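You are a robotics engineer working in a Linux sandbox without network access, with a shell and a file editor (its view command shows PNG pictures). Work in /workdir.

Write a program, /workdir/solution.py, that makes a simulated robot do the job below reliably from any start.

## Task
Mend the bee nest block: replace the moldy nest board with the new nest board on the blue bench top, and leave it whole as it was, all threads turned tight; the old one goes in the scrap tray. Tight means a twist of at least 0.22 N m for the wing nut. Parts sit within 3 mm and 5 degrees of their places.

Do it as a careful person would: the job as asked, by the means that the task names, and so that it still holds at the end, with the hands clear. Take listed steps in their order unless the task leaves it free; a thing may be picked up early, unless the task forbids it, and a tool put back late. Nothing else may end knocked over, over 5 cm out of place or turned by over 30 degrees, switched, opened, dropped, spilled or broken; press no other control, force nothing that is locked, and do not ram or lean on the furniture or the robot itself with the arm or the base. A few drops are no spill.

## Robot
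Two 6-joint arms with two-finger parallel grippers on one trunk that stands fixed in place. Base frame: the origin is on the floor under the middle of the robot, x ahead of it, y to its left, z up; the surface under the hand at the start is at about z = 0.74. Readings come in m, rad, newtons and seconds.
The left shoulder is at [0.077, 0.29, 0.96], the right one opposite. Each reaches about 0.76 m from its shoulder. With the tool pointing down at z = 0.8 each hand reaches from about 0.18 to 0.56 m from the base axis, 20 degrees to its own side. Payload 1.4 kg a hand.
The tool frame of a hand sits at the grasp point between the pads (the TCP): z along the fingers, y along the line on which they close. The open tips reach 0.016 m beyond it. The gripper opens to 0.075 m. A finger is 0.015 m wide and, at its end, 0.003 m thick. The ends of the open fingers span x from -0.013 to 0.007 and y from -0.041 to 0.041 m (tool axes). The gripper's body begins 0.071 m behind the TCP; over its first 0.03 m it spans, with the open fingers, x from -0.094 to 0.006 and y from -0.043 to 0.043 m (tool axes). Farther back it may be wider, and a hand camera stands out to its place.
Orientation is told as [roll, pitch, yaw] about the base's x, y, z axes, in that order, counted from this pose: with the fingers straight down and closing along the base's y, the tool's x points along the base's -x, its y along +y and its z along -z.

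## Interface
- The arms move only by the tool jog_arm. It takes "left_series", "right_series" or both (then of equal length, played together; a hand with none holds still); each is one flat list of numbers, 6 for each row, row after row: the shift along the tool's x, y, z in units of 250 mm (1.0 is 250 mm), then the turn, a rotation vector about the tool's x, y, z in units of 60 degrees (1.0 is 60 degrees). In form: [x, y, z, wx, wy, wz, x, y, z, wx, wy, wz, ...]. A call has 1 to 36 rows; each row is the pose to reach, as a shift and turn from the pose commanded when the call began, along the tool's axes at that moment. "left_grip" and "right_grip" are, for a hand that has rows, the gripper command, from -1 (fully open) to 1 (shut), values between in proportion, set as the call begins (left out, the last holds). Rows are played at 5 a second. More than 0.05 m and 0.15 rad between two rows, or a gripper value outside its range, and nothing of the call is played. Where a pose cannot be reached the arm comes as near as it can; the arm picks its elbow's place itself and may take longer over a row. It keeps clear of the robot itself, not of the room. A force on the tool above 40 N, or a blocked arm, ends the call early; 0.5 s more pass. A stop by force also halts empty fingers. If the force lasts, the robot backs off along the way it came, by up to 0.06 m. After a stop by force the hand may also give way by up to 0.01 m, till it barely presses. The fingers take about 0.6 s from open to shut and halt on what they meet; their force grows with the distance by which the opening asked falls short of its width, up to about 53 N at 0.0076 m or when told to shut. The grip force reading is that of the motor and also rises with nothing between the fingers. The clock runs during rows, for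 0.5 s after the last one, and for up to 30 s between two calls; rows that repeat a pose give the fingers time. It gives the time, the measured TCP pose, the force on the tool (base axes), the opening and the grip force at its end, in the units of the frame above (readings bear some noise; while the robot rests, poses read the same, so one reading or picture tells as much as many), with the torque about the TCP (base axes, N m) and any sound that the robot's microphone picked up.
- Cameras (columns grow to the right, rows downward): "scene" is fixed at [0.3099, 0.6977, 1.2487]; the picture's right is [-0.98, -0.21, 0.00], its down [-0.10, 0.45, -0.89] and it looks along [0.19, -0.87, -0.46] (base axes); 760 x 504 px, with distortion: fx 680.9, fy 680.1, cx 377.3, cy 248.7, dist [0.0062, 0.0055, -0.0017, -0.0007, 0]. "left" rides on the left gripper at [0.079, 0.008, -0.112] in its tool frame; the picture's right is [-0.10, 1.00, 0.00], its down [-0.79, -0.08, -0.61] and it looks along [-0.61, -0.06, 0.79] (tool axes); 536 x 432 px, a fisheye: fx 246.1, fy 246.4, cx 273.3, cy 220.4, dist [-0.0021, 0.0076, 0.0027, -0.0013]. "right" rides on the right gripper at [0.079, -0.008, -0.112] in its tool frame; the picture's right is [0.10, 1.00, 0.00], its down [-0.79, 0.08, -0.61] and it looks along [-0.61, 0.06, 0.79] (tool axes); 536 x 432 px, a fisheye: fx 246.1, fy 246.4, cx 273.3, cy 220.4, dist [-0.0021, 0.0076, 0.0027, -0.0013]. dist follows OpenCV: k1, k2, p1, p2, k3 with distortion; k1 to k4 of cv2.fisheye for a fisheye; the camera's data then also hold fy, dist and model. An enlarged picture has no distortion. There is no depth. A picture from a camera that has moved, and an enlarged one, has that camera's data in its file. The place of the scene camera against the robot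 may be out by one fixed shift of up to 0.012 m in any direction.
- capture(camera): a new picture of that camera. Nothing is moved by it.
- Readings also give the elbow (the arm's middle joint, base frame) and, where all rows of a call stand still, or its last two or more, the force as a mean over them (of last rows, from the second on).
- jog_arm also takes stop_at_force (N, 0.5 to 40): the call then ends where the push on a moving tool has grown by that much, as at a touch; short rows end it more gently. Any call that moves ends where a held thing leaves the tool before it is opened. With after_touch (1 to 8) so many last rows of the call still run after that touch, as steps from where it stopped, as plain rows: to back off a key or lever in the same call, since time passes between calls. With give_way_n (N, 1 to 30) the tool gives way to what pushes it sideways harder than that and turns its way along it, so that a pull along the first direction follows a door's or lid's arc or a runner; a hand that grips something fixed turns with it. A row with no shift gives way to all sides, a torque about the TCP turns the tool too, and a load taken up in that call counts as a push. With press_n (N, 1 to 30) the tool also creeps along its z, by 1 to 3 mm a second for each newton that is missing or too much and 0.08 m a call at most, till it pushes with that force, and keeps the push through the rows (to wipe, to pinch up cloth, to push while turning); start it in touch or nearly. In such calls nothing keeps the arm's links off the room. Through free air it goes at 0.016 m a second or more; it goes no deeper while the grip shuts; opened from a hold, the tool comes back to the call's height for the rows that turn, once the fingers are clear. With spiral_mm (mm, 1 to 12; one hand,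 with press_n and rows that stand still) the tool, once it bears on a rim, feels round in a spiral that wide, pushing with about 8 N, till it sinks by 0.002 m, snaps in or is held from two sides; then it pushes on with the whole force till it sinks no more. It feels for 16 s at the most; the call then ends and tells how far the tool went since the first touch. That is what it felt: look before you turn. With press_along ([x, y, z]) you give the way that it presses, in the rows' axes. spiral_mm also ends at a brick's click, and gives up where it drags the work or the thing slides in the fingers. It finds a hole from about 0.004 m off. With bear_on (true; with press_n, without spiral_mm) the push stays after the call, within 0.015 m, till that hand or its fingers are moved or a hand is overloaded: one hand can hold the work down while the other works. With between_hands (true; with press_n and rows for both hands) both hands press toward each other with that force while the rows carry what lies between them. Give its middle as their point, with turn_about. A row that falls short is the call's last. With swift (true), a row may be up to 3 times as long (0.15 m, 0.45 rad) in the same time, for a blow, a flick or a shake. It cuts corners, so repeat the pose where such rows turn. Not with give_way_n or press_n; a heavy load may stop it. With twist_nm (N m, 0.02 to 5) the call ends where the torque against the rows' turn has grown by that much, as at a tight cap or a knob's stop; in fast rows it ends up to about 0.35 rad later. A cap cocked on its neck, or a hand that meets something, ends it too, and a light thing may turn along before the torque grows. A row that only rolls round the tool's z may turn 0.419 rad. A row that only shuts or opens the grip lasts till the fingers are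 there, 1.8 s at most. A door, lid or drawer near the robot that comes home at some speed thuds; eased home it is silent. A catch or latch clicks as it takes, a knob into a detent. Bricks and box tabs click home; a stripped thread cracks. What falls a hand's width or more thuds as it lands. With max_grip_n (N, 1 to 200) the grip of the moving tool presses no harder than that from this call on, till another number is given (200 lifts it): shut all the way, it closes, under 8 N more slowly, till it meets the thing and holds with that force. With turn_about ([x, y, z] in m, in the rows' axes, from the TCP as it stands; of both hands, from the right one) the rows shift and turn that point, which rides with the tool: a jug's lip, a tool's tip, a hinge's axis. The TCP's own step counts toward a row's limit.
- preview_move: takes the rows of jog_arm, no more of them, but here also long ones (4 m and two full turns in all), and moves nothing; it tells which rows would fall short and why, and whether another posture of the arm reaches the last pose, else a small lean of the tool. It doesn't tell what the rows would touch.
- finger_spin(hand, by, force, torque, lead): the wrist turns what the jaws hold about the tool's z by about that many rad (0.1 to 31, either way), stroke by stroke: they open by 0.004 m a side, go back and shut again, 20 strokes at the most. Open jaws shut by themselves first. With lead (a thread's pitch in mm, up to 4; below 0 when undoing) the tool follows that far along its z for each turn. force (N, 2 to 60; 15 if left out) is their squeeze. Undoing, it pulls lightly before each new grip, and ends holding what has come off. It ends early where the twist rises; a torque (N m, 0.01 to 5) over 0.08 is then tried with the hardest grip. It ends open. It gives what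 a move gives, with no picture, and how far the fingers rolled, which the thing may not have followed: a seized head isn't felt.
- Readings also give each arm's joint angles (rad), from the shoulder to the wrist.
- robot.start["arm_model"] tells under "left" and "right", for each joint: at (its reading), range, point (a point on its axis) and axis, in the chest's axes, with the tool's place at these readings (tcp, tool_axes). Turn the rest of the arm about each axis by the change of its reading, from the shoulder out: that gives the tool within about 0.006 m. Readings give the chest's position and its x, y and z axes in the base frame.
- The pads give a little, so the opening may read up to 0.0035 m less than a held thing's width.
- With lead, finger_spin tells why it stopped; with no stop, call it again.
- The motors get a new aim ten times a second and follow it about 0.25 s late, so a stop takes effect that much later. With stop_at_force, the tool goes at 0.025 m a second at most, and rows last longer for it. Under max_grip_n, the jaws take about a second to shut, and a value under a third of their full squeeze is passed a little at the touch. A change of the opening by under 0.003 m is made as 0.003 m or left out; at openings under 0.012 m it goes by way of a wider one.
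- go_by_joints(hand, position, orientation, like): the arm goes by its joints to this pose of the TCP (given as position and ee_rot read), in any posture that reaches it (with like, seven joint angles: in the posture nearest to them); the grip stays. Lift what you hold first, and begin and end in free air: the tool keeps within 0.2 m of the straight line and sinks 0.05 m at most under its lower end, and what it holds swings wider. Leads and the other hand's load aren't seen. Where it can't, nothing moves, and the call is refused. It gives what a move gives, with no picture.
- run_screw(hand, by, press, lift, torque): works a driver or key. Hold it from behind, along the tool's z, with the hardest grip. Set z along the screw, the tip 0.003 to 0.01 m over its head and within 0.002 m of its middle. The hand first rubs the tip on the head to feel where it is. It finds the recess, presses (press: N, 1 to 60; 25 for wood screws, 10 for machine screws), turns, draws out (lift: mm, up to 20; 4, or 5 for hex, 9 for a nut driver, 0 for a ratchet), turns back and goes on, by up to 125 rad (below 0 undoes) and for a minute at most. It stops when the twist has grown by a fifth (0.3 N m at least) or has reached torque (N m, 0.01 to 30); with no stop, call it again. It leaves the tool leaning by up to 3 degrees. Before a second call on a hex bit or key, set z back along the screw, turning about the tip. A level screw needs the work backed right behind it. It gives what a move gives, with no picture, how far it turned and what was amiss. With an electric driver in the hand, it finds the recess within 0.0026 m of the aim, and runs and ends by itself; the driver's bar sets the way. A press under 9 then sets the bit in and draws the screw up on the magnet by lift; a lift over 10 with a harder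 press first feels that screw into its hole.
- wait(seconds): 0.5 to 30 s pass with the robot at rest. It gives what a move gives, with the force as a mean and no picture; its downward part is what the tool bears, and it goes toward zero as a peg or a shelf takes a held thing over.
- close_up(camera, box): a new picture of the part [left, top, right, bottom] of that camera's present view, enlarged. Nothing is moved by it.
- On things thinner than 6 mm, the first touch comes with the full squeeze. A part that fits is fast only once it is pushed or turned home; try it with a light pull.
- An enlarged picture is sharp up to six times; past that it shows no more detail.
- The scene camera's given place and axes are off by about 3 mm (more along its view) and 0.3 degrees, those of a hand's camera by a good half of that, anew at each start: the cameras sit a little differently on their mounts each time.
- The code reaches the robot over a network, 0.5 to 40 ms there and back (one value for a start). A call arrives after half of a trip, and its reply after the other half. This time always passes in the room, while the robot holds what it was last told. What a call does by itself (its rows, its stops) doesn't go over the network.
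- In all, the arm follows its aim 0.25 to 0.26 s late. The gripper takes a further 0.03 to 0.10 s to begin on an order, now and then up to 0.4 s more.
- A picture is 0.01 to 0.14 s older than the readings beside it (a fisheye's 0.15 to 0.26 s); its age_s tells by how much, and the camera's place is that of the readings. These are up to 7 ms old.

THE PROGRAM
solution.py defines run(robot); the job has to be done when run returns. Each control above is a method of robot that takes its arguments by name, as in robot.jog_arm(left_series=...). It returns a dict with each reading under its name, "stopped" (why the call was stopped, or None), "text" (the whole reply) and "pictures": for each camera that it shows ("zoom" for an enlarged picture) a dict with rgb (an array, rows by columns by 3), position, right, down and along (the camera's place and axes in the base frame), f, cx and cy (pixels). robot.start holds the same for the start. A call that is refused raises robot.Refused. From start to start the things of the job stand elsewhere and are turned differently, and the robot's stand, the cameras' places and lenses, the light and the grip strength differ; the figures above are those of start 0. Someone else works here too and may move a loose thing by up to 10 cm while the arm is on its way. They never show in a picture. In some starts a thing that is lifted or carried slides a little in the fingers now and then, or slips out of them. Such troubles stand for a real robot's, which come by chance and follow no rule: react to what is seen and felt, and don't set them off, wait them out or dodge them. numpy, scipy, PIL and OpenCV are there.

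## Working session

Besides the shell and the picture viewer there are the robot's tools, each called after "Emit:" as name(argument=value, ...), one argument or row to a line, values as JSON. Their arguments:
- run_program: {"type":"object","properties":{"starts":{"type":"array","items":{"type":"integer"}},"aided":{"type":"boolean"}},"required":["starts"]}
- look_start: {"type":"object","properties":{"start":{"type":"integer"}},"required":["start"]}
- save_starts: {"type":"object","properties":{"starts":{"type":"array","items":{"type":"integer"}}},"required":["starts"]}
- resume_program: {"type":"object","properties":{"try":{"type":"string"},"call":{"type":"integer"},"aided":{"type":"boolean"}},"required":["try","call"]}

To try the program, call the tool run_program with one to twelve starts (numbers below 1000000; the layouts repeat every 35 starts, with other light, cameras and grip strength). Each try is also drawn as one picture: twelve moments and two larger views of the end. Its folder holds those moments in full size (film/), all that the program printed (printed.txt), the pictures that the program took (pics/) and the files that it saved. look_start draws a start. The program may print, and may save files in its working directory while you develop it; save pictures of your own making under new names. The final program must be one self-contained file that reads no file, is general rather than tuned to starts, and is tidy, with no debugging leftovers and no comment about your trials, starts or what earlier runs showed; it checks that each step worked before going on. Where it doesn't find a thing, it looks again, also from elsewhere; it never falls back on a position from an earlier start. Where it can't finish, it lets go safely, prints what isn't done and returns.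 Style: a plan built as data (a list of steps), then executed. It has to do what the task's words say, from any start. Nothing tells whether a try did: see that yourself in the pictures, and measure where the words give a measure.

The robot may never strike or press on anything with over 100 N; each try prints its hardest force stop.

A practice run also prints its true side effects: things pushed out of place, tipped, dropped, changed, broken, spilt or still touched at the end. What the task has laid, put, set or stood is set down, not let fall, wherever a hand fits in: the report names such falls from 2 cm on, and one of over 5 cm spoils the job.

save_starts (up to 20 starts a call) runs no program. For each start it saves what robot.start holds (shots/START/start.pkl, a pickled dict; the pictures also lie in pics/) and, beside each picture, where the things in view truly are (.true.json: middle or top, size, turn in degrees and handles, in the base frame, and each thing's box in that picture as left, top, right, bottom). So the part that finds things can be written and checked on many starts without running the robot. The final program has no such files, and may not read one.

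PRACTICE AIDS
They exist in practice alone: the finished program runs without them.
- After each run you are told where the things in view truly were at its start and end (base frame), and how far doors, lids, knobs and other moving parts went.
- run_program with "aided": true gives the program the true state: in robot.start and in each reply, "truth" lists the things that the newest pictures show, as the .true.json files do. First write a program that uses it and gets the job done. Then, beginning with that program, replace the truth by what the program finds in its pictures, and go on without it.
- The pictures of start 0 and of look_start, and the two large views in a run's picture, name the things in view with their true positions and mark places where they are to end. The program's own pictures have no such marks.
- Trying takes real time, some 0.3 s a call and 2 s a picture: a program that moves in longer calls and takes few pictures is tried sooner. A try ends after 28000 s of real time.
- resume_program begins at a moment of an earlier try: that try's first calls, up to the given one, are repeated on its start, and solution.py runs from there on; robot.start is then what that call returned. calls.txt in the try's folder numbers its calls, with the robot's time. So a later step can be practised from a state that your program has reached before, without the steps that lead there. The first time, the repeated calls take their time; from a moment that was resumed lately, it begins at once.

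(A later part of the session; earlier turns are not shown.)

```bash
cd /workdir/dev; cat src/i_job.py
```

```text
# ---------------------------------------------------------------- the job

LOOKOUTS = [(0.3, 0.17, 0), (0.27, 0.34, 20), (0.33, 0.06, -22), (0.36, 0.25, 0), (0.2, 0.14, -15)]  # m, m, degrees
TRAY_SPOTS = [(0, 0), (12, 0), (-12, 0), (0, 10), (0, -10), (10, 10), (-10, 10), (10, -10), (-10, -10)]  # mm, degrees
ATTEMPTS = 24


class Job(Hands):
    """The steps of the plan. Each can be run again after a trouble, and goes on from where things are."""

    def __init__(self, robot):
        super().__init__(robot)
        self.moldy = None
        self.home = Place(self.belief, np.eye(4))

    def lookouts(self, arms, places):
        return [(arm, hand_over(level(x, y * arm.sign, 0.99, yaw * DEG * arm.sign), 17 * DEG))
                for arm in arms for x, y, yaw in places]

    def lookouts_over_block(self, arms):
        """Arms and poses for seeing what the block hides from the other lookouts."""
        T = self.block.pose()
        ways = [(arm, hand_over(level(*T[:2, 3], 0.95, arm.chain.bearing(T) + turn * DEG), -15 * DEG))
                for arm in arms for turn in (-110, 110)]
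        return [(arm, tool) for arm, tool in ways if arm.slack(tool) > 0.02]

    def look_from(self, arm, tool):
        self.open_hand(arm)
        self.travel(arm, tool)
        return self.look_round(arm)

    def survey(self):
        """Find every thing and the free room on the bench, from more lookouts if need be."""
        shots = []
        for places in (LOOKOUTS[:2], LOOKOUTS[2:]):
            if not shots or self.lost() or not all(arm.calibrated for arm in self.arms):
                shots += [(arm, self.look_from(arm, tool)) for arm, tool in self.lookouts(self.arms, places)]
        self.check_found()
        self.map = Map([arm.view(*shot) for arm, shot in shots], self.standing())

    def check_found(self):
        self.vain_searches = self.vain_searches + 1 if self.lost() else 0
        if self.lost():
            raise Trouble("cannot find " + " or ".join(thing.name for thing in self.lost()))

    def dark_board(self):
        """The board in the block whose side is far darker than the others, if there is one."""
        for place in LOOKOUTS:
            for arm, tool in self.lookouts(self.arms[::-1], [place]):
                self.look_from(arm, tool)
                eye = inv(self.block.pose()) @ arm.camera()
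                if abs(eye[1, 3]) > 0.1 and self.locate(arm, self.foot, 1 * MM, demand=LENIENT):
                    shades = self.shades(arm)
                    return self.layers[shades.argmin()] if np.diff(np.sort(shades))[0] > 0.4 else None
        raise Trouble("cannot see the side of the block")

    def find_moldy(self):
        self.moldy = self.dark_board()
        if self.moldy is None:
            raise Trouble("no board looks moldy")
        self.moldy.name, self.moldy.hue, self.new.seat = "the moldy board", None, self.moldy.seat

    def watch_block(self):
        """Measure the block with the fixed camera, with the nearer arm back where it was out of its sight."""
        arm = max(self.arms, key=lambda arm: arm.sign * self.onlooker.camera()[1, 3])
        self.travel(arm, arm.first_pose)
        self.locate(self.onlooker, self.foot, 0, demand=LENIENT)

    def note_home(self):
        self.watch_block()
        self.belief.copy(self.block.index, self.home.index)

    def bring_block_near(self):
        self.shift_block(self.best_work_pose())

    def block_off_by(self, T):
        """How far the rods are from where they would be with the block at a pose."""
        seats = np.array([nut.seat for nut in self.nuts])
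        return distance(self.block.pose() @ seats, T @ seats).max()

    def has_block_strayed(self):
        """Whether the block has turned or slid from where it was put, and out of easy reach."""
        return (self.meant_pose is not None and self.block_off_by(self.meant_pose) > 10 * MM
                and self.work_merit(self.block.pose()) < 0.2)

    def take_off_nut(self, nut):
        wrench = Wrench(self, nut)
        if nut.base is self.block:
            wrench.unscrew()
        self.stand_up(nut)
        if not self.is_on_bench(nut):
            self.lay_down(nut, wrench.ways_to_hold())

    def lay_aside(self, layer, support):
        """Move a layer from the rods onto the one that was laid aside before it, or else to a free spot."""
        on_top = support and raised(support.pose(), support.size[2])
        if self.is_on_bench(layer) or support and self.is_at_rest(layer) and distance(layer.pose(), on_top) < 15 * MM:
            return
        merit, arm, grasp, target = self.best_transfer(layer, both_ways(on_top), support.base) if support else NO_WAY
        if merit < 0.1:
            return self.lay_down(layer, self.ways_onward(layer, (self.block.pose() @ layer.seat)[None], self.block))
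        self.take(arm, layer, grasp)
        self.set_down(layer, target)

    def in_tray(self, board):
        return self.is_at_rest(board) and self.height_of(board) < 10 * MM and self.tray.is_under(board.corners())

    def scrap(self, board):
        if self.in_tray(board):
            return
        spots = both_ways(np.array([level(x * MM, 0, TRAY_FLOOR, yaw * DEG) for x, yaw in TRAY_SPOTS]))
        target = self.bring(board, self.tray.pose() @ spots, self.tray.base)
        arm, spot = board.base, inv(self.tray.pose()) @ target
        self.travel(arm, raised(target, 70 * MM) @ inv(board.offset))
        self.look(arm, self.tray, 3 * MM)
        self.set_down(board, self.tray.pose() @ spot)
        if not self.in_tray(board):
            raise Trouble(f"{board.name} is not in the tray")

    def is_seated(self, layer):
        return layer.base is self.block and abs(self.height_of(layer) - layer.seat[2, 3]) < 3 * MM

    def put_on(self, layer):
        if self.is_seated(layer):
            return
        seat = self.block.pose() @ layer.seat
        target = self.bring(layer, both_ways(seat) if layer is self.new else seat[None], self.block)
        arm = layer.base
        self.thread(layer, target, layer.seat[2, 3])
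        if self.height_of(layer) - layer.seat[2, 3] > 3 * MM:
            raise Trouble(f"{layer.name} is not down on its seat")
        arm.relax()
        arm.grip(FULL_OPENING)
        layer.attach(self.block, layer.seat)
        self.withdraw(arm, self.headroom(seat, self.block))
        self.look(arm, self.foot)

    def fetch_nut(self, wrench):
        """Get a loose nut into the hand that is to turn it, by way of the other hand if need be."""
        nut, arm, ways = wrench.nut, wrench.arm, wrench.ways_to_hold()

        def merits():
            return self.merit(nut.pose()[None], ways[0], nut.base)[self.arms.index(arm), :, 0]

        self.stand_up(nut)
        if nut.base is arm and abs(tilt_of(nut.offset) - tilt_of(wrench.grasp)) < 3 * DEG:
            return
        if nut.base in self.arms or merits().max() < 0.1:
            self.lay_down(nut, ways)
        self.take(arm, nut, ways[0][merits().argmax()])

    def screw_on(self, nut):
        wrench = Wrench(self, nut)
        if nut.base is self.block:
            wrench.come(TIGHTEN)
        else:
            self.fetch_nut(wrench)
            wrench.start_thread()
        wrench.run_down()
        wrench.leave()

    def tighten(self, nut):
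        wrench = Wrench(self, nut)
        wrench.come(TIGHTEN)
        wrench.tighten()
        wrench.leave()

    def return_block(self):
        """Put the block where it stood at first, each time allowing for half of the last miss."""
        allowance = np.zeros(6)
        for k in range(6):
            self.watch_block()
            off = self.block_off_by(self.home.pose())
            if off < 1.6 * MM or k == 5:
                break
            if k and off < 8 * MM:
                allowance += as_six(inv(self.block.pose()) @ self.home.pose()) / 2
            self.shift_block(self.home.pose() @ nudge(allowance))
        if off > 15 * MM:
            raise Trouble("the block is not back in its place")

    def inspect(self):
        if self.dark_board():
            raise Trouble("there is still a dark board in the block")

    def free_hand(self, arm):
        """Take a hand up from whatever it was at, with its part if it still has it and that comes along."""
        arm.relax()
        part = self.held(arm)
        if part and self.in_fingers(part) and self.is_over_rods(part) and self.height_of(part) < ROD_TOP:
            try:
                self.glide(part, ROD_TOP + 3 * MM)
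            except Trouble:
                self.lose(part)
        elif part and not self.in_fingers(part):
            self.lose(part)
        if not self.held(arm):
            self.open_hand(arm)
        if arm.pose()[2, 3] < 0.92:
            self.withdraw(arm, 0.92 - arm.pose()[2, 3])

    def empty_hands(self):
        for arm in self.arms:
            if self.held(arm):
                self.lay_down(self.held(arm))

    def recover(self, afresh):
        """After a trouble: free the hands and find what is not where it was; to begin afresh, lay down what is held."""
        for arm in self.arms:
            self.free_hand(arm)
        free = sorted((arm for arm in self.arms if not self.held(arm)), key=lambda arm: arm.pose()[2, 3])
        self.block.loosen(2 * MM)
        for part in self.lost():
            if part.base is self.block and not self.foot.missing:
                self.spot_on_rods(free[0], part)
        if self.lost():
            self.look_round(free[0])
        if not self.map:
            return
        for arm, tool in (self.lookouts(free, LOOKOUTS[:2]) + self.lookouts_over_block(free)
                          + self.lookouts(free, LOOKOUTS[2:])):
            if self.lost():
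                self.look_from(arm, tool)
        self.check_found()
        if afresh:
            self.empty_hands()
        if not any(map(self.held, self.arms)) and self.has_block_strayed():
            self.shift_block(self.meant_pose)

    def stop_work(self):
        for arm in self.arms:
            self.free_hand(arm)
        self.empty_hands()

    def stand_clear(self):
        for arm in self.arms:
            if self.held(arm):
                self.let_go(self.held(arm))
            self.free_hand(arm)
        for arm in self.arms:
            self.park(arm)


def first_steps(job):
    return [("find the things on the bench", job.survey),
            ("tell which board is moldy", job.find_moldy),
            ("note where the block stands", job.note_home)]


def repair_steps(job):
    above = job.layers[:job.layers.index(job.moldy):-1]
    return [("bring the block within easy reach", job.bring_block_near),
            *[(f"take off {nut.name}", job.take_off_nut, nut) for nut in job.nuts],
            *[(f"lay {layer.name} aside", job.lay_aside, layer, support)
              for layer, support in zip(above, [None, *above])],
            ("put the moldy board in the scrap tray", job.scrap, job.moldy),
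            *[(f"put {layer.name} on the block", job.put_on, layer) for layer in [job.new, *above[::-1]]],
            *[(f"screw {nut.name} on", job.screw_on, nut) for nut in job.nuts],
            *[(f"tighten {nut.name}", job.tighten, nut) for nut in job.nuts],
            *[(f"check that {nut.name} is still tight", job.tighten, nut) for nut in job.nuts],
            ("put the block back in its place", job.return_block),
            ("look the block over", job.inspect)]


def last_steps(job):
    return [("put down whatever is still held", job.stop_work),
            ("take the hands away", job.stand_clear)]


def execute(job, plan, recovering=True):
    """Run the steps in their order, each until it has worked; tells whether all of them did."""
    for k, (what, action, *things) in enumerate(plan):
        for attempt in range(ATTEMPTS):
            try:
                if attempt and recovering:
                    job.recover(afresh=attempt % 4 == 0)
                action(*things)
                print("done:", what)
                break
            except Exception as trouble:
                print(f"trying to {what}: {trouble}")
        else:
            print("not done:", "; ".join(step[0] for step in plan[k:]))
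            return False
    return True


def run(robot):
    job = Job(robot)
    mended = execute(job, first_steps(job)) and execute(job, repair_steps(job))
    for step in last_steps(job):
        execute(job, [step], recovering=False)
    print("The nest block is mended." if mended else "The nest block is not mended.")
```

```bash
cd /workdir/dev; sed -n 28,140p src/h_hands.py
```

```text
    def withdraw(self, arm, height):
        """Go straight up, by this much or as far as the arm reaches."""
        poses = np.array([raised(arm.pose(), share * height) for share in np.linspace(1, 0, 11)])
        arm.line(poses[(arm.slack(poses) > min(0, arm.slack(poses[-1]) - 0.01)).argmax()], STEADY / 2)

    def close_on(self, arm, part, grasp, opening=FULL_OPENING):
        """Bring the fingers round a standing part and shut them."""
        witness, planned = self.foot if part.base is self.block else part, part.pose()
        self.failed_grasps.append(planned @ grasp)
        self.open_hand(arm, opening)
        self.travel(arm, raised(planned @ grasp, self.headroom(planned, part.base)))
        self.look(arm, witness, 2 * MM)
        if distance(planned, part.pose()) > 25 * MM:
            raise Trouble(f"{part.name} has moved")
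        arm.line(raised(part.pose() @ grasp, 22 * MM), STEADY / 2)
        self.look(arm, witness)
        arm.line(part.pose() @ grasp)
        self.look(arm, witness, 0.5 * MM)
        goal = part.pose() @ grasp
        if distance(arm.pose(), goal) > BLOCKED or not arm.settle(goal, 1.3 * MM):
            raise Trouble(f"the fingers did not get round {part.name}")
        if part.kind == "toppled":
            arm.dip(6 * MM)
        arm.grip(0)

    def grasp(self, arm, part, grasp):
        self.close_on(arm, part, grasp)
        if abs(arm.opening - part.size[1]) > 5 * MM:
            (self.foot if part.base is self.block else part).missing = True
            raise Trouble(f"the fingers missed {part.name}")
        self.failed_grasps.pop()

    def take(self, arm, part, grasp):
        """Lift a part clear of where it is, unless it is in the hand already."""
        if part.base is arm:
            return
        place = part.base
        self.grasp(arm, part, grasp)
        offset = inv(arm.pose()) @ part.pose()
        offset[1, 3] = 0
        part.attach(arm, offset)
        if place is self.block:
            self.glide(part, ROD_TOP + 3 * MM)
        self.withdraw(arm, 14 * MM if place is self.block else 35 * MM)
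        self.gauge_held(part)

    def lower(self, part, target):
        """Lower a held part until it rests at about this pose."""
        arm = part.base
        self.failed_spots.append(target)
        for gap in (22 * MM, 6 * MM):
            arm.line(raised(target, gap) @ inv(part.offset), rest=1)
            if part.pose()[2, 3] > target[2, 3] + gap + 7 * MM:
                raise Trouble(f"something is in the way of {part.name}")
        arm.settle(raised(target, 6 * MM) @ inv(part.offset), 3 * MM)
        for depth in np.array([4, 8, 12]) * MM:
            arm.line(raised(target, -depth) @ inv(part.offset), CREEP, push=TOUCH)
            if part.pose()[2, 3] - target[2, 3] + depth > 2.5 * MM:
                break
        else:
            raise Trouble(f"nothing bears {part.name}")
        self.failed_spots.pop()

    def let_go(self, part):
        """Lower a held part onto whatever is below it, and leave it there."""
        arm, before = part.base, np.inf
        while -4 * MM < self.height_of(part) < before - 4 * MM:
            before = self.height_of(part)
            arm.line(raised(arm.pose(), -10 * MM), push=TOUCH)
        arm.relax()
        arm.grip(FULL_OPENING)
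        self.lose(part)
        self.withdraw(arm, 60 * MM)

    def set_down(self, part, target):
        """Stand a held part at a pose, and see that it stays there."""
        arm = part.base
        self.travel(arm, raised(target, 40 * MM) @ inv(part.offset))
        self.gauge_held(part)
        self.lower(part, target)
        self.check_grip(part)
        resting = level(*part.pose()[:2, 3], target[2, 3], yaw_of(part.pose()))
        arm.relax()
        arm.grip(FULL_OPENING)
        if tilt_of(target) > 45 * DEG:
            part.kind, resting = "nut", self.fallen(part, part.pose() @ ON_SIDE)
        self.put(part, resting, 2 * MM)
        self.withdraw(arm, 40 * MM)
        self.look(arm, part, 2 * MM)

    def lay_down(self, part, onward=None):
        """Move a part to a free spot of the bench."""
        _, arm, grasp, spot = self.best_spot(part, onward)
        self.take(arm, part, grasp)
        self.set_down(part, spot)

    def on_rods(self, part, height):
        """The tool's pose with a held part in line with the rods, the way round that it is now."""
        turn = yaw_of(part.pose()) - yaw_of(self.block.pose())
        turn -= 0 if part.kind == "nut" else wrap(turn, np.pi)
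        return self.block.pose() @ level(part.seat[0, 3], 0, height, turn) @ inv(part.offset)

    def glide(self, part, height):
        """Slide a held part up or down the rods, in short steps, never forcing it."""
        arm, way, sticking = part.base, np.sign(height - self.height_of(part)), 0
        while way * (height - self.height_of(part)) > 2.5 * MM:
            before = self.height_of(part)
            step = 13 * MM if way > 0 else min(before - height, 13 * MM)
            arm.line(self.on_rods(part, before + way * step), SLOW, push=TOUCH, rest=1)
            if way * (self.height_of(part) - before) < step / 2 - 1.5 * MM:
                arm.relax()
                sticking += 1
```

```bash
cd /workdir/dev; cat src/f_scene.py; for s in 250 5 14 9 16 0 22 27; do echo == $s; grep -c "TWIST\|twist" ../runs/049_start$s/log.txt; grep "EXC\|STOP" ../runs/049_start$s/log.txt | cut -c1-170 | head -8; done
```

```text
# ---------------------------------------------------------------- the things, and looking at them

LAYERS = ("board", "roof")
QUALITY = {"foot": 0.55, "board": 0.56, "roof": 0.56, "tray": 0.56, "nut": 0.45, "toppled": 0.42}
LENIENT, CONVINCING = 0.66, 0.6
VAGUENESS = {"nut": np.array([0.3, 0.3, 5, 100, 100, 30]) * MM, "toppled": np.array([1, 1, 3, 300, 400, 60]) * MM,
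             "tray": six(4 * MM, 0.02), "askew": np.array([1, 1, 4, 40, 40, 10]) * MM}
LEEWAY = {"nut": (0, 0, 0.25), "toppled": (0.15, 0.25, 0.15), "askew": (0.03, 0.02, 0.01)}
WIDE = np.array([10 * MM, 10 * MM, 8 * MM, 0.04, 0.04, 0.08])
AS_IT_IS = [np.eye(4)]
ANY_TURN = [level(0, 0, 0, yaw * DEG) for yaw in range(0, 180, 20)]
SLIGHT_TURNS = [level(0, 0, 0, yaw * DEG) for yaw in (0, -10, 10)]
LEANING = [pose((0, 0, 10 * MM), np.array(tilt) * way * DEG) for tilt in ((14, 0, 0), (28, 0, 0), (0, 10, 0))
           for way in (-1, 1)]


class Place:
    """Where on the bench something of this length stands: x, y and yaw, as entries of the belief."""

    def __init__(self, belief, T, length=FOOT[0]):
        self.belief, self.length = belief, length
        self.index = belief.add(np.zeros(3), np.zeros(3))
        self.move(T)

    def pose(self, entries=None):
        x, y, yaw = self.belief.mean[self.index] if entries is None else entries
        return level(x, y, BENCH_Z, yaw)

    def move(self, T):
        self.belief.mean[self.index] = [*T[:2, 3], yaw_of(T)]

    def loosen(self, doubt):
        self.belief.loosen(self.index, [doubt, doubt, 2 * doubt / self.length])


class Thing:
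    """A thing at an offset from its base, which is a place or the arm that holds it.

    `seat` is its pose in the whole block and `seen` the pose in which it showed last; `missing` tells that it
    has yet to be seen where it is thought to be. A nut that lies on its side is of the kind "toppled".
    """

    def __init__(self, name, kind, seat=None):
        self.name, self.kind, self.seat, self.hue = name, kind, seat, HUES.get(kind)
        self.base, self.offset, self.missing, self.seen = None, np.eye(4), True, None

    @property
    def size(self):
        return SIZES[self.kind]

    def manner(self):
        """Its kind, or that it rests at a slant."""
        return "askew" if tilt_of(self.offset) > 1 * DEG else self.kind

    def pose(self):
        return self.base.pose() @ self.offset

    def corners(self):
        return carry(self.pose(), box(self.size))

    def attach(self, base, offset):
        self.base, self.offset, self.missing = base, offset, False

    def is_under(self, points):
        return (np.abs(carry(inv(self.pose()), points)[:, :2]) < self.size[:2] / 2).all()


class Scene:
    """The things of the job, and what the cameras tell of them."""

    def __init__(self, robot):
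        self.belief = Belief()
        self.arms = [Arm(robot, side, self.belief) for side in ("left", "right")]
        self.onlooker = Onlooker(robot, self.belief)
        self.block = Place(self.belief, np.eye(4))
        self.foot = Thing("the block", "foot", np.eye(4))
        self.layers = [Thing(f"nest board {k + 1}", "board", level(0, 0, FOOT[2] + k * BOARD[2], 0))
                       for k in range(BOARD_COUNT)]
        self.layers.append(Thing("the roof", "roof", level(0, 0, SEAT - ROOF[2], 0)))
        self.nuts = [Thing(f"wing nut {k + 1}", "nut", level(x, 0, SEAT, 90 * DEG))
                     for k, x in enumerate((ROD_X, -ROD_X))]
        self.new, self.tray = Thing("the new nest board", "board"), Thing("the scrap tray", "tray")
        self.things = [self.foot, *self.layers, *self.nuts, self.new, self.tray]
        for part in (self.foot, *self.layers, *self.nuts):
            part.attach(self.block, part.seat)
        self.foot.missing, self.map, self.vain_searches = True, None, 0

    def known(self):
        return [thing for thing in self.things if not thing.missing]

    def lost(self):
        return [thing for thing in self.things if thing.missing]

    def standing(self):
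        return [thing for thing in self.known() if isinstance(thing.base, Place)]

    def held(self, arm):
        return next((thing for thing in self.things if thing.base is arm), None)

    def stack(self):
        """The layers that are on the rods, from the bottom up."""
        layers = [thing for thing in self.known() if thing.base is self.block and thing.kind in LAYERS]
        return sorted(layers, key=lambda layer: layer.offset[2, 3])

    def height_of(self, part):
        return part.pose()[2, 3] - BENCH_Z

    def is_at_rest(self, part):
        return part.base is not self.block and part.base not in self.arms and part.manner() == part.kind

    def is_on_bench(self, part):
        return self.is_at_rest(part) and self.height_of(part) < 2 * MM

    def fallen(self, part, T):
        """The pose in which a part rests straight below a pose."""
        floors = [other.pose()[2, 3] + (TRAY_FLOOR if other is self.tray else other.size[2])
                  for other in self.standing()
                  if other is not part and other not in self.nuts and other.is_under(T[None, :3, 3])]
        return level(*T[:2, 3], max(floors, default=BENCH_Z), yaw_of(T))

    def put(self, thing, T, doubt):
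        """Note that a thing stands by itself at about this pose."""
        place = self.block if thing is self.foot else Place(self.belief, T, thing.size[0])
        place.move(T)
        place.loosen(doubt)
        thing.attach(place, inv(place.pose()) @ T)

    def is_over_rods(self, part):
        return np.linalg.norm((inv(self.block.pose()) @ part.pose() - part.seat)[:2, 3]) < 10 * MM

    def lose(self, part):
        """Note that a part has left the fingers, and is to be looked for below them."""
        if self.is_over_rods(part) and part.kind != "toppled":
            part.attach(self.block, inv(self.block.pose()) @ part.pose())
        else:
            self.put(part, self.fallen(part, part.pose()), 10 * MM)
        part.missing = True

    def shape_of(self, thing):
        """A thing's shape and the things that it stands for. The block is blank where a slipped layer may be."""
        shape, stack = SHAPES[thing.kind], self.stack() if thing is self.foot else []
        if stack:
            shape += SHAPES[stack[-1].kind].at(stack[-1].offset)
        if len(stack) > 1:
            shape += cuboid(BOARD * [1, 1, len(stack) - 1]).at(stack[0].seat)
        for part in self.lost() if stack else []:
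            if part.base is self.block and part.kind in LAYERS:
                on_stack = raised(stack[-1].offset, stack[-1].size[2] - 1 * MM)
                shape += solid(np.vstack(carry(np.array([part.offset, on_stack]), box(part.size)))).blank(1 * MM)
        return shape, [thing, *stack]

    def fit(self, viewer, thing, T, spread, picture=None, stances=AS_IT_IS, demand=1.0):
        """A thing's pose in the camera's frame, from about T; None if the picture does not show it there."""
        shape, members = self.shape_of(thing)
        others = [BULK[other.kind].at(other.pose()) for other in self.known()
                  if other not in members and not (other.base is self.block and self.foot.missing)]
        hands = [hand_shape(arm.opening).at(arm.pose()) for arm in self.arms]
        cover = total(others).blank(0.4 * MM) + total(hands).blank(0.8 * MM)
        if picture is None:
            points = (shape.at(T) + cover).seen_from(viewer.camera()[:3, 3])[:, 0]
            if viewer.sees(points).sum() < FEWEST_MARKS:
                return None
            picture = viewer.photo(np.vstack([points + 2 * spread[:3] * way for way in (-1, 1)]))
        fits = [fit_shape(picture, shape + cover.at(inv(G)), inv(viewer.camera()) @ G, spread) for G in T @ stances]
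        best = max(filter(None, fits), key=lambda fit: fit.quality, default=None)
        return best if best and best.quality > demand * QUALITY[thing.kind] else None

    def mismatch(self, viewer, thing, seen):
        """The entries of the belief that decide where a standing thing shows, and how they miss the pose seen."""
        return (np.append(viewer.errors, thing.base.index),
                lambda x: as_six(inv(viewer.camera(x[:-3]) @ seen) @ thing.base.pose(x[-3:]) @ thing.offset))

    def learn(self, viewer, thing, fit):
        """Correct a standing thing's place, and the viewer's errors, by a fit; False if the two disagree."""
        thing.seen = viewer.camera() @ fit.pose
        same_way = np.cos(yaw_of(thing.seen) - yaw_of(thing.pose())) > 0
        noise = 2 * fit.covariance + np.diag(VAGUENESS.get(thing.manner(), six(0.25 * MM, 0.001)) ** 2)
        return self.belief.update(*self.mismatch(viewer, thing, turned(fit.pose, 0 if same_way else np.pi)), noise)

    def locate(self, viewer, thing, doubt, picture=None, demand=1.0):
        """Look for a standing thing near its known place, from which it may have moved by `doubt`."""
        thing.base.loosen(doubt)
        index, miss = self.mismatch(viewer, thing, inv(viewer.camera()) @ thing.pose())
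        _, _, covariance = self.belief.linearise(index, miss, self.belief.mean[index])
        spread = np.minimum(np.sqrt(np.diag(covariance)) + six(0.6 * MM, 0.002), WIDE)
        spread[3:] = np.maximum(spread[3:], LEEWAY.get(thing.manner(), 0))
        fit = self.fit(viewer, thing, thing.pose(), spread, picture, demand=demand)
        return fit is not None and self.learn(viewer, thing, fit)

    def look(self, arm, thing, doubt=1 * MM, picture=None):
        """Measure a standing thing; a second try allows for more, in its place and in the arm's errors."""
        if self.locate(arm, thing, doubt, picture):
            return
        self.belief.loosen(arm.bend, np.full(6, 2 * BEND))
        if not self.locate(arm, thing, 6 * MM, demand=LENIENT):
            thing.missing = True
            raise Trouble(f"{thing.name} is not where it was")

    def likely_poses(self, thing, view):
        """Where a view suggests that a thing stands, and where it was last thought to be."""
        others = [other for other in self.standing() if other not in (thing, self.tray)
                  and not (other.base is self.block and (thing is self.foot or self.foot.missing))]
        cover = total(solid(other.corners()) for other in others).blank(4 * MM)
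        faces = [(thing, 0)]
        if thing is self.foot:
            faces = [(top, top.offset[2, 3]) for top in self.stack()[-1:]] + faces
        elif thing.base and self.height_of(thing) > 10 * MM:
            faces.append((thing, self.fallen(thing, thing.pose())[2, 3] - BENCH_Z))
        near = thing.pose() if self.map else None
        maps = [(face, view.plane(floor + face.size[2] / 2, cover)) for face, floor in faces]
        if thing in self.nuts:
            ledge = gap_to_box(GRID + 10 * MM * UP, self.block.pose(), FOOT) < 0
            maps.append((thing, view.patch(ledge, FOOT[2] + 6 * MM, cover)))
        poses = [candidates(tone, face.size, face.hue, near) for face, tone in maps]
        if self.map:
            poses = [[T for T in some if distance(T, near) < 0.25 and self.map.gap(T[None, :3, 3]) > 0]
                     for some in poses]
        poses = [T for some in poses for T in some[:3]]
        if self.map or not thing.missing:
            poses.insert(0 if self.map else 1, thing.pose())
        return poses if thing in (self.foot, self.tray) else [self.fallen(thing, T) for T in poses]

    def spot(self, arm, thing, view):
        """Look for a standing thing all over a view; a part may have fallen, and lie on its side or at a slant.

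        Much looks a little like a nut, so a doubtful one counts only after whole searches have shown no better.
        """
        ways, least = [(thing.kind, SLIGHT_TURNS, WIDE)], 0
        if thing in self.nuts:
            least = CONVINCING - 0.05 * self.vain_searches
            ways = [("nut", ANY_TURN, np.array([4, 4, 2, 10, 10, 150]) * MM),
                    ("toppled", both_ways(np.array(ANY_TURN)), np.array([4, 4, 2, 150, 250, 150]) * MM)]
        elif self.map and thing.kind in LAYERS:
            ways.append((thing.kind, LEANING, WIDE * [1, 1, 1, 2, 1.5, 1]))
        doubtful = []
        for T, (kind, stances, spread) in itertools.product(self.likely_poses(thing, view), ways):
            thing.kind = kind
            fit = self.fit(arm, thing, T, spread, stances=stances)
            if fit and least < fit.quality < CONVINCING:
                doubtful.append((fit, kind, T[2, 3]))
            elif fit and fit.quality >= CONVINCING and self.adopt(arm, thing, fit, kind, T[2, 3]):
                return True
        return any(self.adopt(arm, thing, *find) for find in sorted(doubtful, key=lambda find: -find[0].quality))

    def is_taken(self, T):
        """Whether a layer is known to lie at about this pose already; they all look alike."""
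        core = carry(T, 0.4 * footprint(BOARD) + [0, 0, BOARD[2] / 2])
        return any(gap_to_box(core, other.pose(), other.size).min() < 0
                   for other in self.standing() if other.kind in LAYERS)

    def adopt(self, arm, thing, fit, kind, floor):
        """Take it that a fit shows a thing that rests at this height, unless the two disagree."""
        before, thing.kind = (thing.base, thing.offset, thing.missing), kind
        if thing.missing:
            found = arm.camera() @ fit.pose
            if thing.base and thing.kind != "toppled" and np.cos(yaw_of(found) - yaw_of(thing.pose())) < 0:
                found = turned(found, np.pi)
            if thing.kind in LAYERS and self.is_taken(found):
                return False
            askew = self.map and thing.kind in LAYERS and tilt_of(found) > 4 * DEG
            self.put(thing, found if askew else level(*found[:2, 3], floor, yaw_of(found)), 50 * MM)
        if self.learn(arm, thing, fit):
            arm.calibrated |= thing is self.foot
            return True
        thing.base, thing.offset, thing.missing = before
        if thing is self.foot and (thing.missing or not arm.calibrated):
            self.belief.loosen(arm.offsets, np.full(6, 0.01))
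        return False

    def spot_on_rods(self, arm, part):
        """Look for a part that was lost over the rods, at every height at which it can have stayed or jammed."""
        top, nut = [self.foot, *self.stack()][-1], part in self.nuts
        if nut:
            part.kind = "nut"
        lowest, yaw = top.offset[2, 3] + top.size[2], yaw_of(part.offset)
        spread = np.array([1.5, 1.5, 3, 10, 20, 150] if nut else [1.5, 1.5, 3, 15, 60, 10]) * MM
        fits = [self.fit(arm, part, self.block.pose() @ level(part.seat[0, 3], 0, height, yaw), spread,
                         stances=ANY_TURN if nut else AS_IT_IS)
                for height in np.arange(lowest, ROD_TOP + 5 * MM, 9 * MM)]
        for fit in sorted(filter(None, fits), key=lambda fit: -fit.quality):
            found = inv(self.block.pose()) @ arm.camera() @ fit.pose
            if found[2, 3] > lowest - 4 * MM:
                stuck = found[2, 3] > lowest + 3 * MM
                upright = level(part.seat[0, 3], 0, found[2, 3] if stuck else lowest, yaw_of(found))
                part.attach(self.block, found if stuck and not nut else upright)
                return True
        return False

    def look_round(self, arm):
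        """Look for the block and for all that is missing; gives the picture and the motors' angles."""
        shot = arm.photo(), arm.motors
        if not arm.fingers_found:
            arm.fingers_found = arm.find_fingers()
        self.spot(arm, self.foot, arm.view(*shot))
        for thing in self.lost():
            if thing is not self.foot and not (thing.base is self.block and self.spot_on_rods(arm, thing)):
                self.spot(arm, thing, arm.view(*shot))
        return shot

    def in_fingers(self, part):
        return abs(part.base.opening - part.size[1]) < 5 * MM

    def check_grip(self, part):
        if not self.in_fingers(part):
            raise Trouble(f"{part.name} is not in the fingers")

    def gauge_held(self, part):
        """Measure how a part sits in the fingers."""
        self.check_grip(part)
        if part.kind == "toppled":
            return
        arm = part.base
        close = np.array([2.5 * MM, 0.6 * MM, 2 * MM, 0.012, 0.04, 0.15 if part.kind == "nut" else 0.01])
        fit = (self.fit(arm, part, part.pose(), close)
               or self.fit(arm, part, part.pose(), close * [4, 1, 3, 1, 5, 2], demand=LENIENT))
        if fit is None:
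            raise Trouble(f"cannot make out {part.name} in the fingers")
        part.offset = inv(arm.pose()) @ arm.camera() @ fit.pose

    def gauge_nut(self, arm, nut, search=False):
        """Measure the block, and the turn and the height of a nut on its rod."""
        picture = arm.photo(carry(nut.pose(), corners((-0.04, -0.04, -0.005), (0.04, 0.04, 0.02))))
        self.look(arm, self.foot, picture=picture)
        spread = np.array([0.5 * MM, 0.5 * MM, 1.5 * MM, 0.003, 0.003, 0.15])
        fit = (not search and self.fit(arm, nut, nut.pose(), spread, picture)
               or self.fit(arm, nut, nut.pose(), spread, picture, ANY_TURN, LENIENT))
        if fit is None:
            nut.missing = True
            raise Trouble(f"cannot make out {nut.name} on its rod")
        found = inv(self.block.pose()) @ arm.camera() @ fit.pose
        nut.offset = level(nut.seat[0, 3], 0, found[2, 3], yaw_of(found))

    def shades(self, arm):
        """How bright the side of each nest board in the block is."""
        picture = arm.photo(carry(self.block.pose(), box(np.append(ROOF[:2], SEAT))))
        seen = inv(arm.camera()) @ self.block.pose()
        side = np.sign(inv(seen)[1, 3]) * BOARD[1] / 2
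        face = lattice(np.linspace(-0.06, 0.06, 30), [side], np.linspace(4, 11, 4) * MM).reshape(-1, 3)
        pixels = [picture.project(carry(seen @ board.seat, face)) for board in self.layers[:-1]]
        return np.median(tones(picture.colours(np.array(pixels))).sum(2), axis=1)

    def clearance(self, points, ignore=None):
        """How far points are from all that stands on the bench, but for what stands at one place."""
        gaps = [gap_to_box(points, np.eye(4), ROBOT_STAND)] + ([self.map.gap(points)] if self.map else [])
        gaps += [np.linalg.norm(points[..., :2] - arm.chain.points[0, :2], axis=-1) - 0.07 for arm in self.arms]
        for thing in self.things:
            if isinstance(thing.base, Place) and not (ignore and distance(thing.base.pose(), ignore.pose()) < 25 * MM):
                gaps.append(gap_to_box(points, thing.pose(), thing.size))
                if thing is self.foot:
                    gaps.append(gap_to_box(points, thing.pose(), np.array([2 * ROD_X + 8 * MM, 20 * MM, ROD_TOP])))
        return np.min(gaps, 0)
== 250
0
 245  463.9 STOP stopped in row 5 (left hand): the held thing left the tool; the commanded pose is now the measured one
== 5
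0
== 14
0
== 9
0
== 16
0
== 0
0
== 22
0
 258  511.3 STOP stopped in row 8 (right hand): the held thing left the tool; the commanded pose is now the measured one
== 27
0
```

```bash
cd /workdir/dev; cat st.py; grep -n "learn\|spot?" ../runs/049_start22/log.txt | head -30 | cut -c1-160; grep -n "wing nut" ../runs/049_start22/log.txt | tail -12 | cut -c1-170; cat src/e_bench.py
```

```text
from lib import *
import sys
def state(k):
    s=pickle.load(open(f'/workdir/dev/states/{k}.pkl','rb'))
    class R: start=s['start']
    j=Job(R()); j.map=Map.__new__(Map); j.map.__dict__.update(s['map'])
    j.put(j.foot,s['block'],0); j.put(j.new,s['new'],0); j.put(j.tray,s['tray'],0)
    for a,o in zip(j.arms,s['offsets']): j.belief.mean[a.offsets]=o
    j.new.seat=j.layers[2].seat; j.home.move(j.block.pose()); j.block.move(j.best_work_pose())
    return j
def sample(j,rng,nut):
    B=j.block.pose()
    while True:
        p=np.array([rng.choice([-1,1])*ROD_X,0])+rng.normal(0,.07,2)
        T=j.fallen(nut,B@level(*p,.2,rng.uniform(-np.pi,np.pi)))
        pts=carry(T,[[0,0,.008],[0,.012,.008],[0,-.012,.008]])
        c=j.clearance(pts,nut.base).min()
        if T[2,3]<BENCH_Z+.001 and (c<.004 or on_grid(j.map.room,pts).min()<=0): continue
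        where='bench' if T[2,3]<BENCH_Z+.001 else 'roof' if T[2,3]>BENCH_Z+.1 else 'ledge' if j.foot.is_under(T[None,:3,3]) else 'tray' if j.tray.is_under(T[None,:3,3]) else 'board'
        if where=='ledge' and min(gap_to_box(pts,B,np.append(BOARD[:2],.2)))<.004: continue
        if where=='tray' and not j.tray.is_under(carry(T,box(NUT[[2,0,1]]*1.2))): continue
        if where=='roof' and (abs(p[1])>.022 or abs(p[0])>.072 or np.hypot(abs(p[0])-ROD_X,p[1])<.014): continue
        return T,where,p
5:   7    6.4    learn (448.3 -72.5 740.0 | 58.2 t0.0)  
6:   7    6.4  spot? the block left True (448.3 -72.5 740.0 | 58.2 t0.0) 
8:   8    6.4    learn (523.2 97.7 740.0 | 14.1 t0.0)  
9:   8    6.4  spot? the new nest board left True (523.2 97.7 740.0 | 14.1 t0.0) 
11:   9    6.4    learn (405.9 -310.6 740.0 | 158.9 t0.0)  
12:   9    6.4  spot? the scrap tray left True (405.9 -310.6 740.0 | 158.9 t0.0) 
15:  12   11.9    learn (451.8 -70.1 740.0 | 59.4 t0.0)  
16:  12   11.9  spot? the block left True (451.8 -70.1 740.0 | 59.4 t0.0) 
20:  17   18.9    learn (456.4 -65.2 740.0 | 60.1 t0.0)  
21:  17   18.9  spot? the block right True (456.4 -65.2 740.0 | 60.1 t0.0) 
24:  20   22.7    learn (460.5 -61.6 740.0 | 60.8 t0.0)  
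25:  20   22.7  spot? the block right True (460.5 -61.6 740.0 | 60.8 t0.0) 
29:  23   27.5    learn (460.4 -61.6 740.0 | 60.7 t0.0)  
30:  23   27.5  spot? the block right True (460.4 -61.6 740.0 | 60.7 t0.0) 
32:  24   27.5    learn (460.3 -61.5 740.0 | 60.7 t0.0)  
37:  28   35.6    learn (460.1 -62.0 740.0 | 60.6 t0.0)  
42:  31   44.4    learn (459.1 -61.0 740.0 | 60.7 t0.0)  
45:  33   46.5    learn (459.3 -60.6 740.0 | 60.6 t0.0)  
48:  35   48.6    learn (459.5 -60.3 740.0 | 60.7 t0.0)  
58:  44   63.0    learn (410.5 -72.2 740.0 | 60.8 t0.0)  
62:  46   66.4    learn (410.6 -72.6 740.0 | 60.8 t0.0)  
64:  47   66.4    learn (410.5 -72.7 740.0 | 60.8 t0.0)  
69:  49   69.5    learn (410.9 -72.9 740.0 | 60.9 t0.0)  
76:  54   81.6    learn (410.9 -72.3 740.0 | 60.9 t0.0)  
86:  62   98.7    learn (410.7 -72.4 740.0 | 60.9 t0.0)  
97:  71  117.0    learn (410.7 -72.3 740.0 | 61.0 t0.0)  
106:  78  130.4    learn (410.4 -72.3 740.0 | 61.0 t0.0)  
113:  83  142.0    learn (409.6 -73.0 740.0 | 61.2 t0.0)  
122:  90  155.4    learn (409.9 -72.6 740.0 | 61.1 t0.0)  
130:  96  167.4    learn (409.8 -72.6 740.0 | 61.2 t0.0)  
275: 198  390.4    fit wing nut 2 r q 0.58 d [  0.3  -0.1  -0.3   1.    3.1 -18.1] sd [0.4 0.2 0.5 4.9 4.8 3.5] 
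283: 204  402.9    fit wing nut 2 r q 0.56 d [ -0.4   0.2   0.2  -0.5  -2.9 -25.4] sd [0.4 0.2 0.5 4.9 4.7 3.7] 
292: 211  416.3    fit wing nut 2 r q 0.59 d [ 0.4 -0.2 -0.1  0.4  3.  -8.1] sd [0.4 0.2 0.5 4.9 4.8 3.8] 
300: 217  428.8    fit wing nut 2 r q 0.57 d [ -0.5   0.3   0.2  -0.5  -2.9 -14.2] sd [0.4 0.2 0.5 4.9 4.8 3.9] 
310: 224  448.2    fit wing nut 2 r q 0.61 d [0.3 0.  0.  0.6 2.3 9. ] sd [0.4 0.2 0.5 5.  4.8 4. ] 
321: 233  465.3    fit wing nut 2 r q 0.70 d [ 0.2  0.3  0.  -1.8  7.9  0.9] sd [0.3 0.1 0.3 5.4 4.1 2.4] 
322: 233  465.3   held wing nut 2 moved [ 0.2  0.3  0.  -1.8  7.9  0.9] w 11.5 (375.8 -130.5 884.4 | -80.5 t0.6) 
323: 233  465.3  spot wing nut 2 0.92 right grasp (1.8 0.6 18.7 | 19.0 t170.5) (540.0 -160.0 740.0 | 80.0 t0.0)
325: 236  474.5    fit wing nut 2 r q 0.51 d [-0.3 -0.1 -0.3  2.5  2.1  2.2] sd [0.5 0.2 0.5 6.5 4.7 3. ] 
326: 236  474.5   held wing nut 2 moved [-0.3 -0.1 -0.3  2.5  2.1  2.2] w 11.5 (540.7 -158.8 782.8 | 80.0 t0.2) 
333: 244  486.9    fit wing nut 2 r q 0.60 d [ 0.2  0.6 -0.5 -2.4 14.   6.5] sd [0.4 0.1 0.5 4.6 5.2 2.5] 
335: 244  486.9 ## done: take off wing nut 2

# ---------------------------------------------------------------- the bench from above

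CELL = 4 * MM
GRID = lattice(np.arange(0.08, 0.84, CELL), np.arange(-0.64, 0.64, CELL), [BENCH_Z])[:, :, 0]
HUES = {"roof": 18 * DEG, "board": 56 * DEG, "foot": 56 * DEG, "tray": 78 * DEG}


def on_grid(field, points):
    """The values of a map at these points."""
    cells = np.rint((points[..., :2] - GRID[0, 0, :2]) / CELL).astype(int).clip(0, np.array(field.shape) - 1)
    return field[cells[..., 0], cells[..., 1]]


def tones(colours):
    """Redness, yellowness and brightness, as logarithms."""
    r, g, b = np.moveaxis(np.log(colours + 4), -1, 0)
    return np.stack([r - g, g - b, g], -1)


def likeness(tone, hue, small):
    """From 0 to 1, how well the tones of a map match a hue or, with none, stand out.

    A large thing has to stand out from the bench, a small one from whatever is round it.
    """
    if hue is None:
        around = ndimage.median_filter(np.nan_to_num(tone), (11, 11, 1)) * [small, small, 1]
        return np.clip(np.linalg.norm((tone - around) / [0.1, 0.1, 0.15], axis=2) - 1, 0, 1)
    strength = np.linalg.norm(tone[..., :2], axis=2)
    off = np.abs(np.arctan2(tone[..., 1], tone[..., 0]) - hue)
    return np.clip((13 * DEG - off) / (5 * DEG), 0, 1) * np.clip((strength - 0.22) / 0.1, 0, 1)


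def candidates(tone, size, hue, near=None):
    """Where a rectangle of this size and hue shows in a map of tones, the best and nearest to a pose first."""
    small = size.max() < 50 * MM
    like = likeness(tone, hue, small)
    span = np.arange(-36, 37) * CELL
    patch = lattice(span, span, [0.0])[:, :, 0]
    yaws, scores = np.arange(0, 180, 5) * DEG, []
    for yaw in yaws:
        gap = gap_to_box(patch, level(0, 0, -0.5, yaw), np.append(size[:2], 1))
        inside, around = gap < 0, (gap > 3 * MM) & (gap < 20 * MM)
        scores.append(cv2.filter2D(np.nan_to_num(like, nan=0.35), -1, inside / inside.sum())
                      - cv2.filter2D(np.nan_to_num(like * (4 if small else 1), nan=0.1), -1, around / around.sum()))
    score, yaw = np.max(scores, 0), yaws[np.argmax(scores, 0)]
    if small:
        score *= ndimage.binary_dilation(np.isfinite(like))
    highest = ndimage.maximum_filter(score, int(size[0] / CELL / 2) + 5)
    peaks = np.argwhere((score == highest) & (score > (0.15 if small else 0.33)))
    if near is not None:
        score -= np.linalg.norm(GRID - near[:3, 3], axis=2)
    return [level(*GRID[cell], yaw[cell]) for cell in sorted(map(tuple, peaks), key=lambda cell: -score[cell])]


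class View:
    """A whole picture of a hand's camera, laid out over the bench, which is the bluest wide thing in it."""

    def __init__(self, picture, camera, hand):
        self.picture, self.camera, self.hand = picture, camera, hand
        self.bench = np.zeros(3)
        middle = np.linalg.norm(GRID[..., :2] - carry(camera, [(0, 0, 0.4)])[0, :2], axis=2) < 0.3
        sample = self.plane(0)[middle]
        sample = sample[np.isfinite(sample[:, 0])]
        warmth = sample[:, :2].sum(1)
        self.bench = np.median(sample[warmth <= np.percentile(warmth, 20)], 0)
        for _ in range(3):
            self.bench = np.median(sample[np.linalg.norm(sample[:, :2] - self.bench[:2], axis=1) < 0.07], 0)

    def plane(self, height, cover=Shape()):
        """The tones at this height over each cell, against those of the bench; NaN where unseen."""
        points = GRID + [0, 0, height]
        pixels = self.picture.project(carry(inv(self.camera), points))
        seen = self.picture.covers(pixels)
        seen[seen] = ~(self.hand + cover).hides(points[seen], self.camera[:3, 3])
        return np.where(seen[..., None], tones(self.picture.colours(pixels)) - self.bench, np.nan)

    def patch(self, cells, height, cover):
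        """Like plane, for these cells alone and against their own tones."""
        tone = np.where(cells[..., None], self.plane(height, cover), np.nan)
        return tone - np.nanmedian(tone, (0, 1)) if np.isfinite(tone).any() else tone

    def tops(self):
        """The cells that show nothing but the blue top, and those that show that or the grey one beside it."""
        tone = self.plane(0)
        blue = (np.linalg.norm(tone[..., :2], axis=2) < 0.11) & (tone[..., 2] > -0.9) & (tone[..., 2] < 0.35)
        grey = (np.linalg.norm(tone[..., :2] - 0.12, axis=2) < 0.06) & (tone[..., 2] > -0.5) & (tone[..., 2] < 0.3)
        return ndimage.median_filter(blue, 3), ndimage.median_filter(blue | grey, 3)


class Map:
    """Where the bench is bare, and how high whatever else stands on it can be."""

    STOREY = 20 * MM

    def __init__(self, views, things):
        self.bare, seen = np.zeros((2, *GRID.shape[:2]), bool)
        filled = np.ones(GRID.shape[:2] + (16,), bool)
        for thing in things:
            self.bare |= gap_to_box(GRID, level(*thing.pose()[:2, 3], 0, yaw_of(thing.pose())),
                                    np.append(thing.size[:2], 1)) < 10 * MM
        known = total(solid(thing.corners()) for thing in things).blank(8 * MM)
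        for view in views:
            eye, (blue, plain) = view.camera[:3, 3], view.tops()
            self.bare |= blue
            seen |= plain
            explained = plain | known.hides(GRID.reshape(-1, 3), eye).reshape(plain.shape)
            for k in range(12):
                behind = eye + (GRID - eye) / (1 - k * self.STOREY / (eye[2] - BENCH_Z))
                filled[..., k] &= ~on_grid(explained, behind)
        regions, _ = ndimage.label(ndimage.binary_opening(self.bare, iterations=2))
        self.bare = regions == np.bincount(regions.ravel())[1:].argmax() + 1
        filled &= np.cumsum(self.bare | ndimage.binary_opening(seen, iterations=6), axis=0)[..., None] > 0
        filled = ndimage.binary_opening(np.logical_and.accumulate(filled, axis=2), np.ones((3, 3, 1)))
        self.room = ndimage.distance_transform_edt(self.bare) * CELL
        spacing = (CELL, CELL, self.STOREY)
        self.gaps = (ndimage.distance_transform_edt(~filled, spacing) - ndimage.distance_transform_edt(filled, spacing))

    def gap(self, points):
        """How far points are from whatever else stands on the bench."""
        storey = (points[..., 2] - BENCH_Z) / self.STOREY - 0.5
        cells = [*np.moveaxis((points[..., :2] - GRID[0, 0, :2]) / CELL, -1, 0), storey]
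        return ndimage.map_coordinates(self.gaps, cells, order=1, mode="nearest") + (storey - 15).clip(0) * self.STOREY
```

```bash
cd /workdir/dev; ls ../runs/049_start22/pics | tail -12; ls ../runs/049_start22/film; cat sh.py
```

```text
287_zoom.json
287_zoom.png
290_zoom.json
290_zoom.png
297_zoom.json
297_zoom.png
304_right.json
304_right.png
305_zoom.json
305_zoom.png
306_zoom.json
306_zoom.png
00_0s.png
01_27s.png
02_56s.png
03_83s.png
04_112s.png
05_145s.png
06_173s.png
07_238s.png
08_301s.png
09_380s.png
10_474s.png
11_571s.png
import sys; from lib import *
d=sys.argv[1]; F=[]
for n in sys.argv[3:]:
    a,*b=n.split('-'); 
    for k in range(int(a),int(b[0] if b else a)+1): F+=glob.glob(f'/workdir/runs/{d}/pics/{k:03d}_*.png')
sheet([cv2.imread(f) for f in F],int(sys.argv[2]),H=int(1500/int(sys.argv[2])),labels=[os.path.basename(f) for f in F])
```

```bash
cd /workdir/dev; python3 sh.py 049_start22 3 304-306; ls states; grep -n "states" *.py | head; sed -n 1,40p lib.py
```

```text
0.pkl
1.pkl
10.pkl
11.pkl
12.pkl
13.pkl
14.pkl
15.pkl
16.pkl
17.pkl
18.pkl
2.pkl
20.pkl
21.pkl
22.pkl
24.pkl
25.pkl
26.pkl
27.pkl
29.pkl
3.pkl
30.pkl
33.pkl
34.pkl
4.pkl
5.pkl
6.pkl
7.pkl
8.pkl
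9.pkl
b1.py:12:  for f in sorted(glob.glob('states/*.pkl'),key=lambda f:int(f[7:-4]))[int(sys.argv[1])::2]:
b3.py:3:for f in sorted(glob.glob('states/*.pkl'),key=lambda f:int(f[7:-4]))[int(sys.argv[1])::2]:
dump.py:13:        pickle.dump(dict(start=st,map=dict(j.map.__dict__),block=j.block.pose(),new=j.new.pose(),tray=j.tray.pose(),offsets=[j.belief.mean[a.offsets] for a in j.arms]),open(f'states/{int(name.split("start")[1])%35}.pkl','wb'))
n4.py:4:for f in sorted(glob.glob('states/*.pkl'))[int(sys.argv[1])::2]:
n5.py:7:for f in sorted(glob.glob('states/*.pkl')):
st.py:4:    s=pickle.load(open(f'/workdir/dev/states/{k}.pkl','rb'))
import glob,os,pickle,json,time
_d=os.path.dirname(os.path.abspath(__file__))
for _f in sorted(glob.glob(_d+'/src/*.py')): exec(compile(open(_f).read(),_f,'exec'),globals())
np.set_printoptions(precision=2,suppress=True,linewidth=200)
R0=np.diag([-1.,1,-1])
def toolpose(r,h): return pose(r[h+'_position'],Rotation.from_euler('xyz',r[h+'_ee_rot']).as_matrix()@R0)
def tpose(t,along=90): return level(t['centre'][0],t['centre'][1],t['foot_top_z'][0],(t['yaw']+along)*DEG)
def draw(pic,shape=None,T=None,fit=None,k=2,crop=True,size=None):
    im=cv2.resize(pic.rgb.clip(0,255).astype('u1')[...,::-1],None,fx=k,fy=k,interpolation=cv2.INTER_CUBIC).copy(); U=[]
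    def dots(u,cols):
        for p,c in zip(u,cols): cv2.circle(im,tuple(int(v) for v in ((p+.5)*k-.5)*16),16,c,-1,cv2.LINE_AA,4)
        U.append(u)
    if T is not None:
        try: u=Edges(pic,shape,T).pixels; dots(u,[(255,255,0)]*len(u))
        except Trouble: pass
    for f in ([] if fit is None else fit if isinstance(fit,list) else [fit]):
        if f is not None: dots(f.edges.pixels,[(0,255,0) if h>.4 else (255,0,255) for h in f.hits])
    if crop and U:
        u=np.vstack(U)*k; c=(u.min(0)+u.max(0))/2; r=(u.max(0)-u.min(0)).max()/2+15
        im=cv2.getRectSubPix(im,(int(2*r),int(2*r)),tuple(map(float,c.round())))
    return im
def sheet(ims,cols,H=450,labels=None):
    ims=[cv2.resize(i,(int(i.shape[1]*H/i.shape[0]),H),interpolation=cv2.INTER_AREA if i.shape[0]>H else cv2.INTER_CUBIC) for i in ims]
    for i,l in zip(ims,labels or []): cv2.putText(i,str(l),(3,16),0,0.5,(0,255,255),1,cv2.LINE_AA)
    rows=[np.hstack(ims[i:i+cols]) for i in range(0,len(ims),cols)]; W=max(r.shape[1] for r in rows)
    cv2.imwrite('/workdir/dev/v.png',np.vstack([np.pad(r,((0,0),(0,W-r.shape[1]),(0,0))) for r in rows]))
def loadpic(f):
    d=json.load(open(f[:-4]+'.json')); d['rgb']=cv2.imread(f)[...,::-1].copy()
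    for k in('dist',): 
        if k in d: d[k]=np.array(d[k])
    return Picture(d)
def truths(s):
    T={}
    for c in ['scene','left','right']:
        for t in json.load(open(f'/workdir/shots/{s}/pics/000_{c}.true.json'))['things']:
            if 'centre' in t: T[(t['name'],tuple(t['centre']))]=t
    return list(T.values())
def layout(s):
    T=truths(s%35); g=lambda t:level(*t['centre'][:2],BENCH_Z,(t['yaw']+90)*DEG)
    return dict(foot=[g(t) for t in T if t['name']=='nest block foot'][0],board=[g(t) for t in T if t['name']=='nest board' and t['centre'][2]<.75][0],tray=[g(t) for t in T if t['name']=='scrap tray'][0])
```

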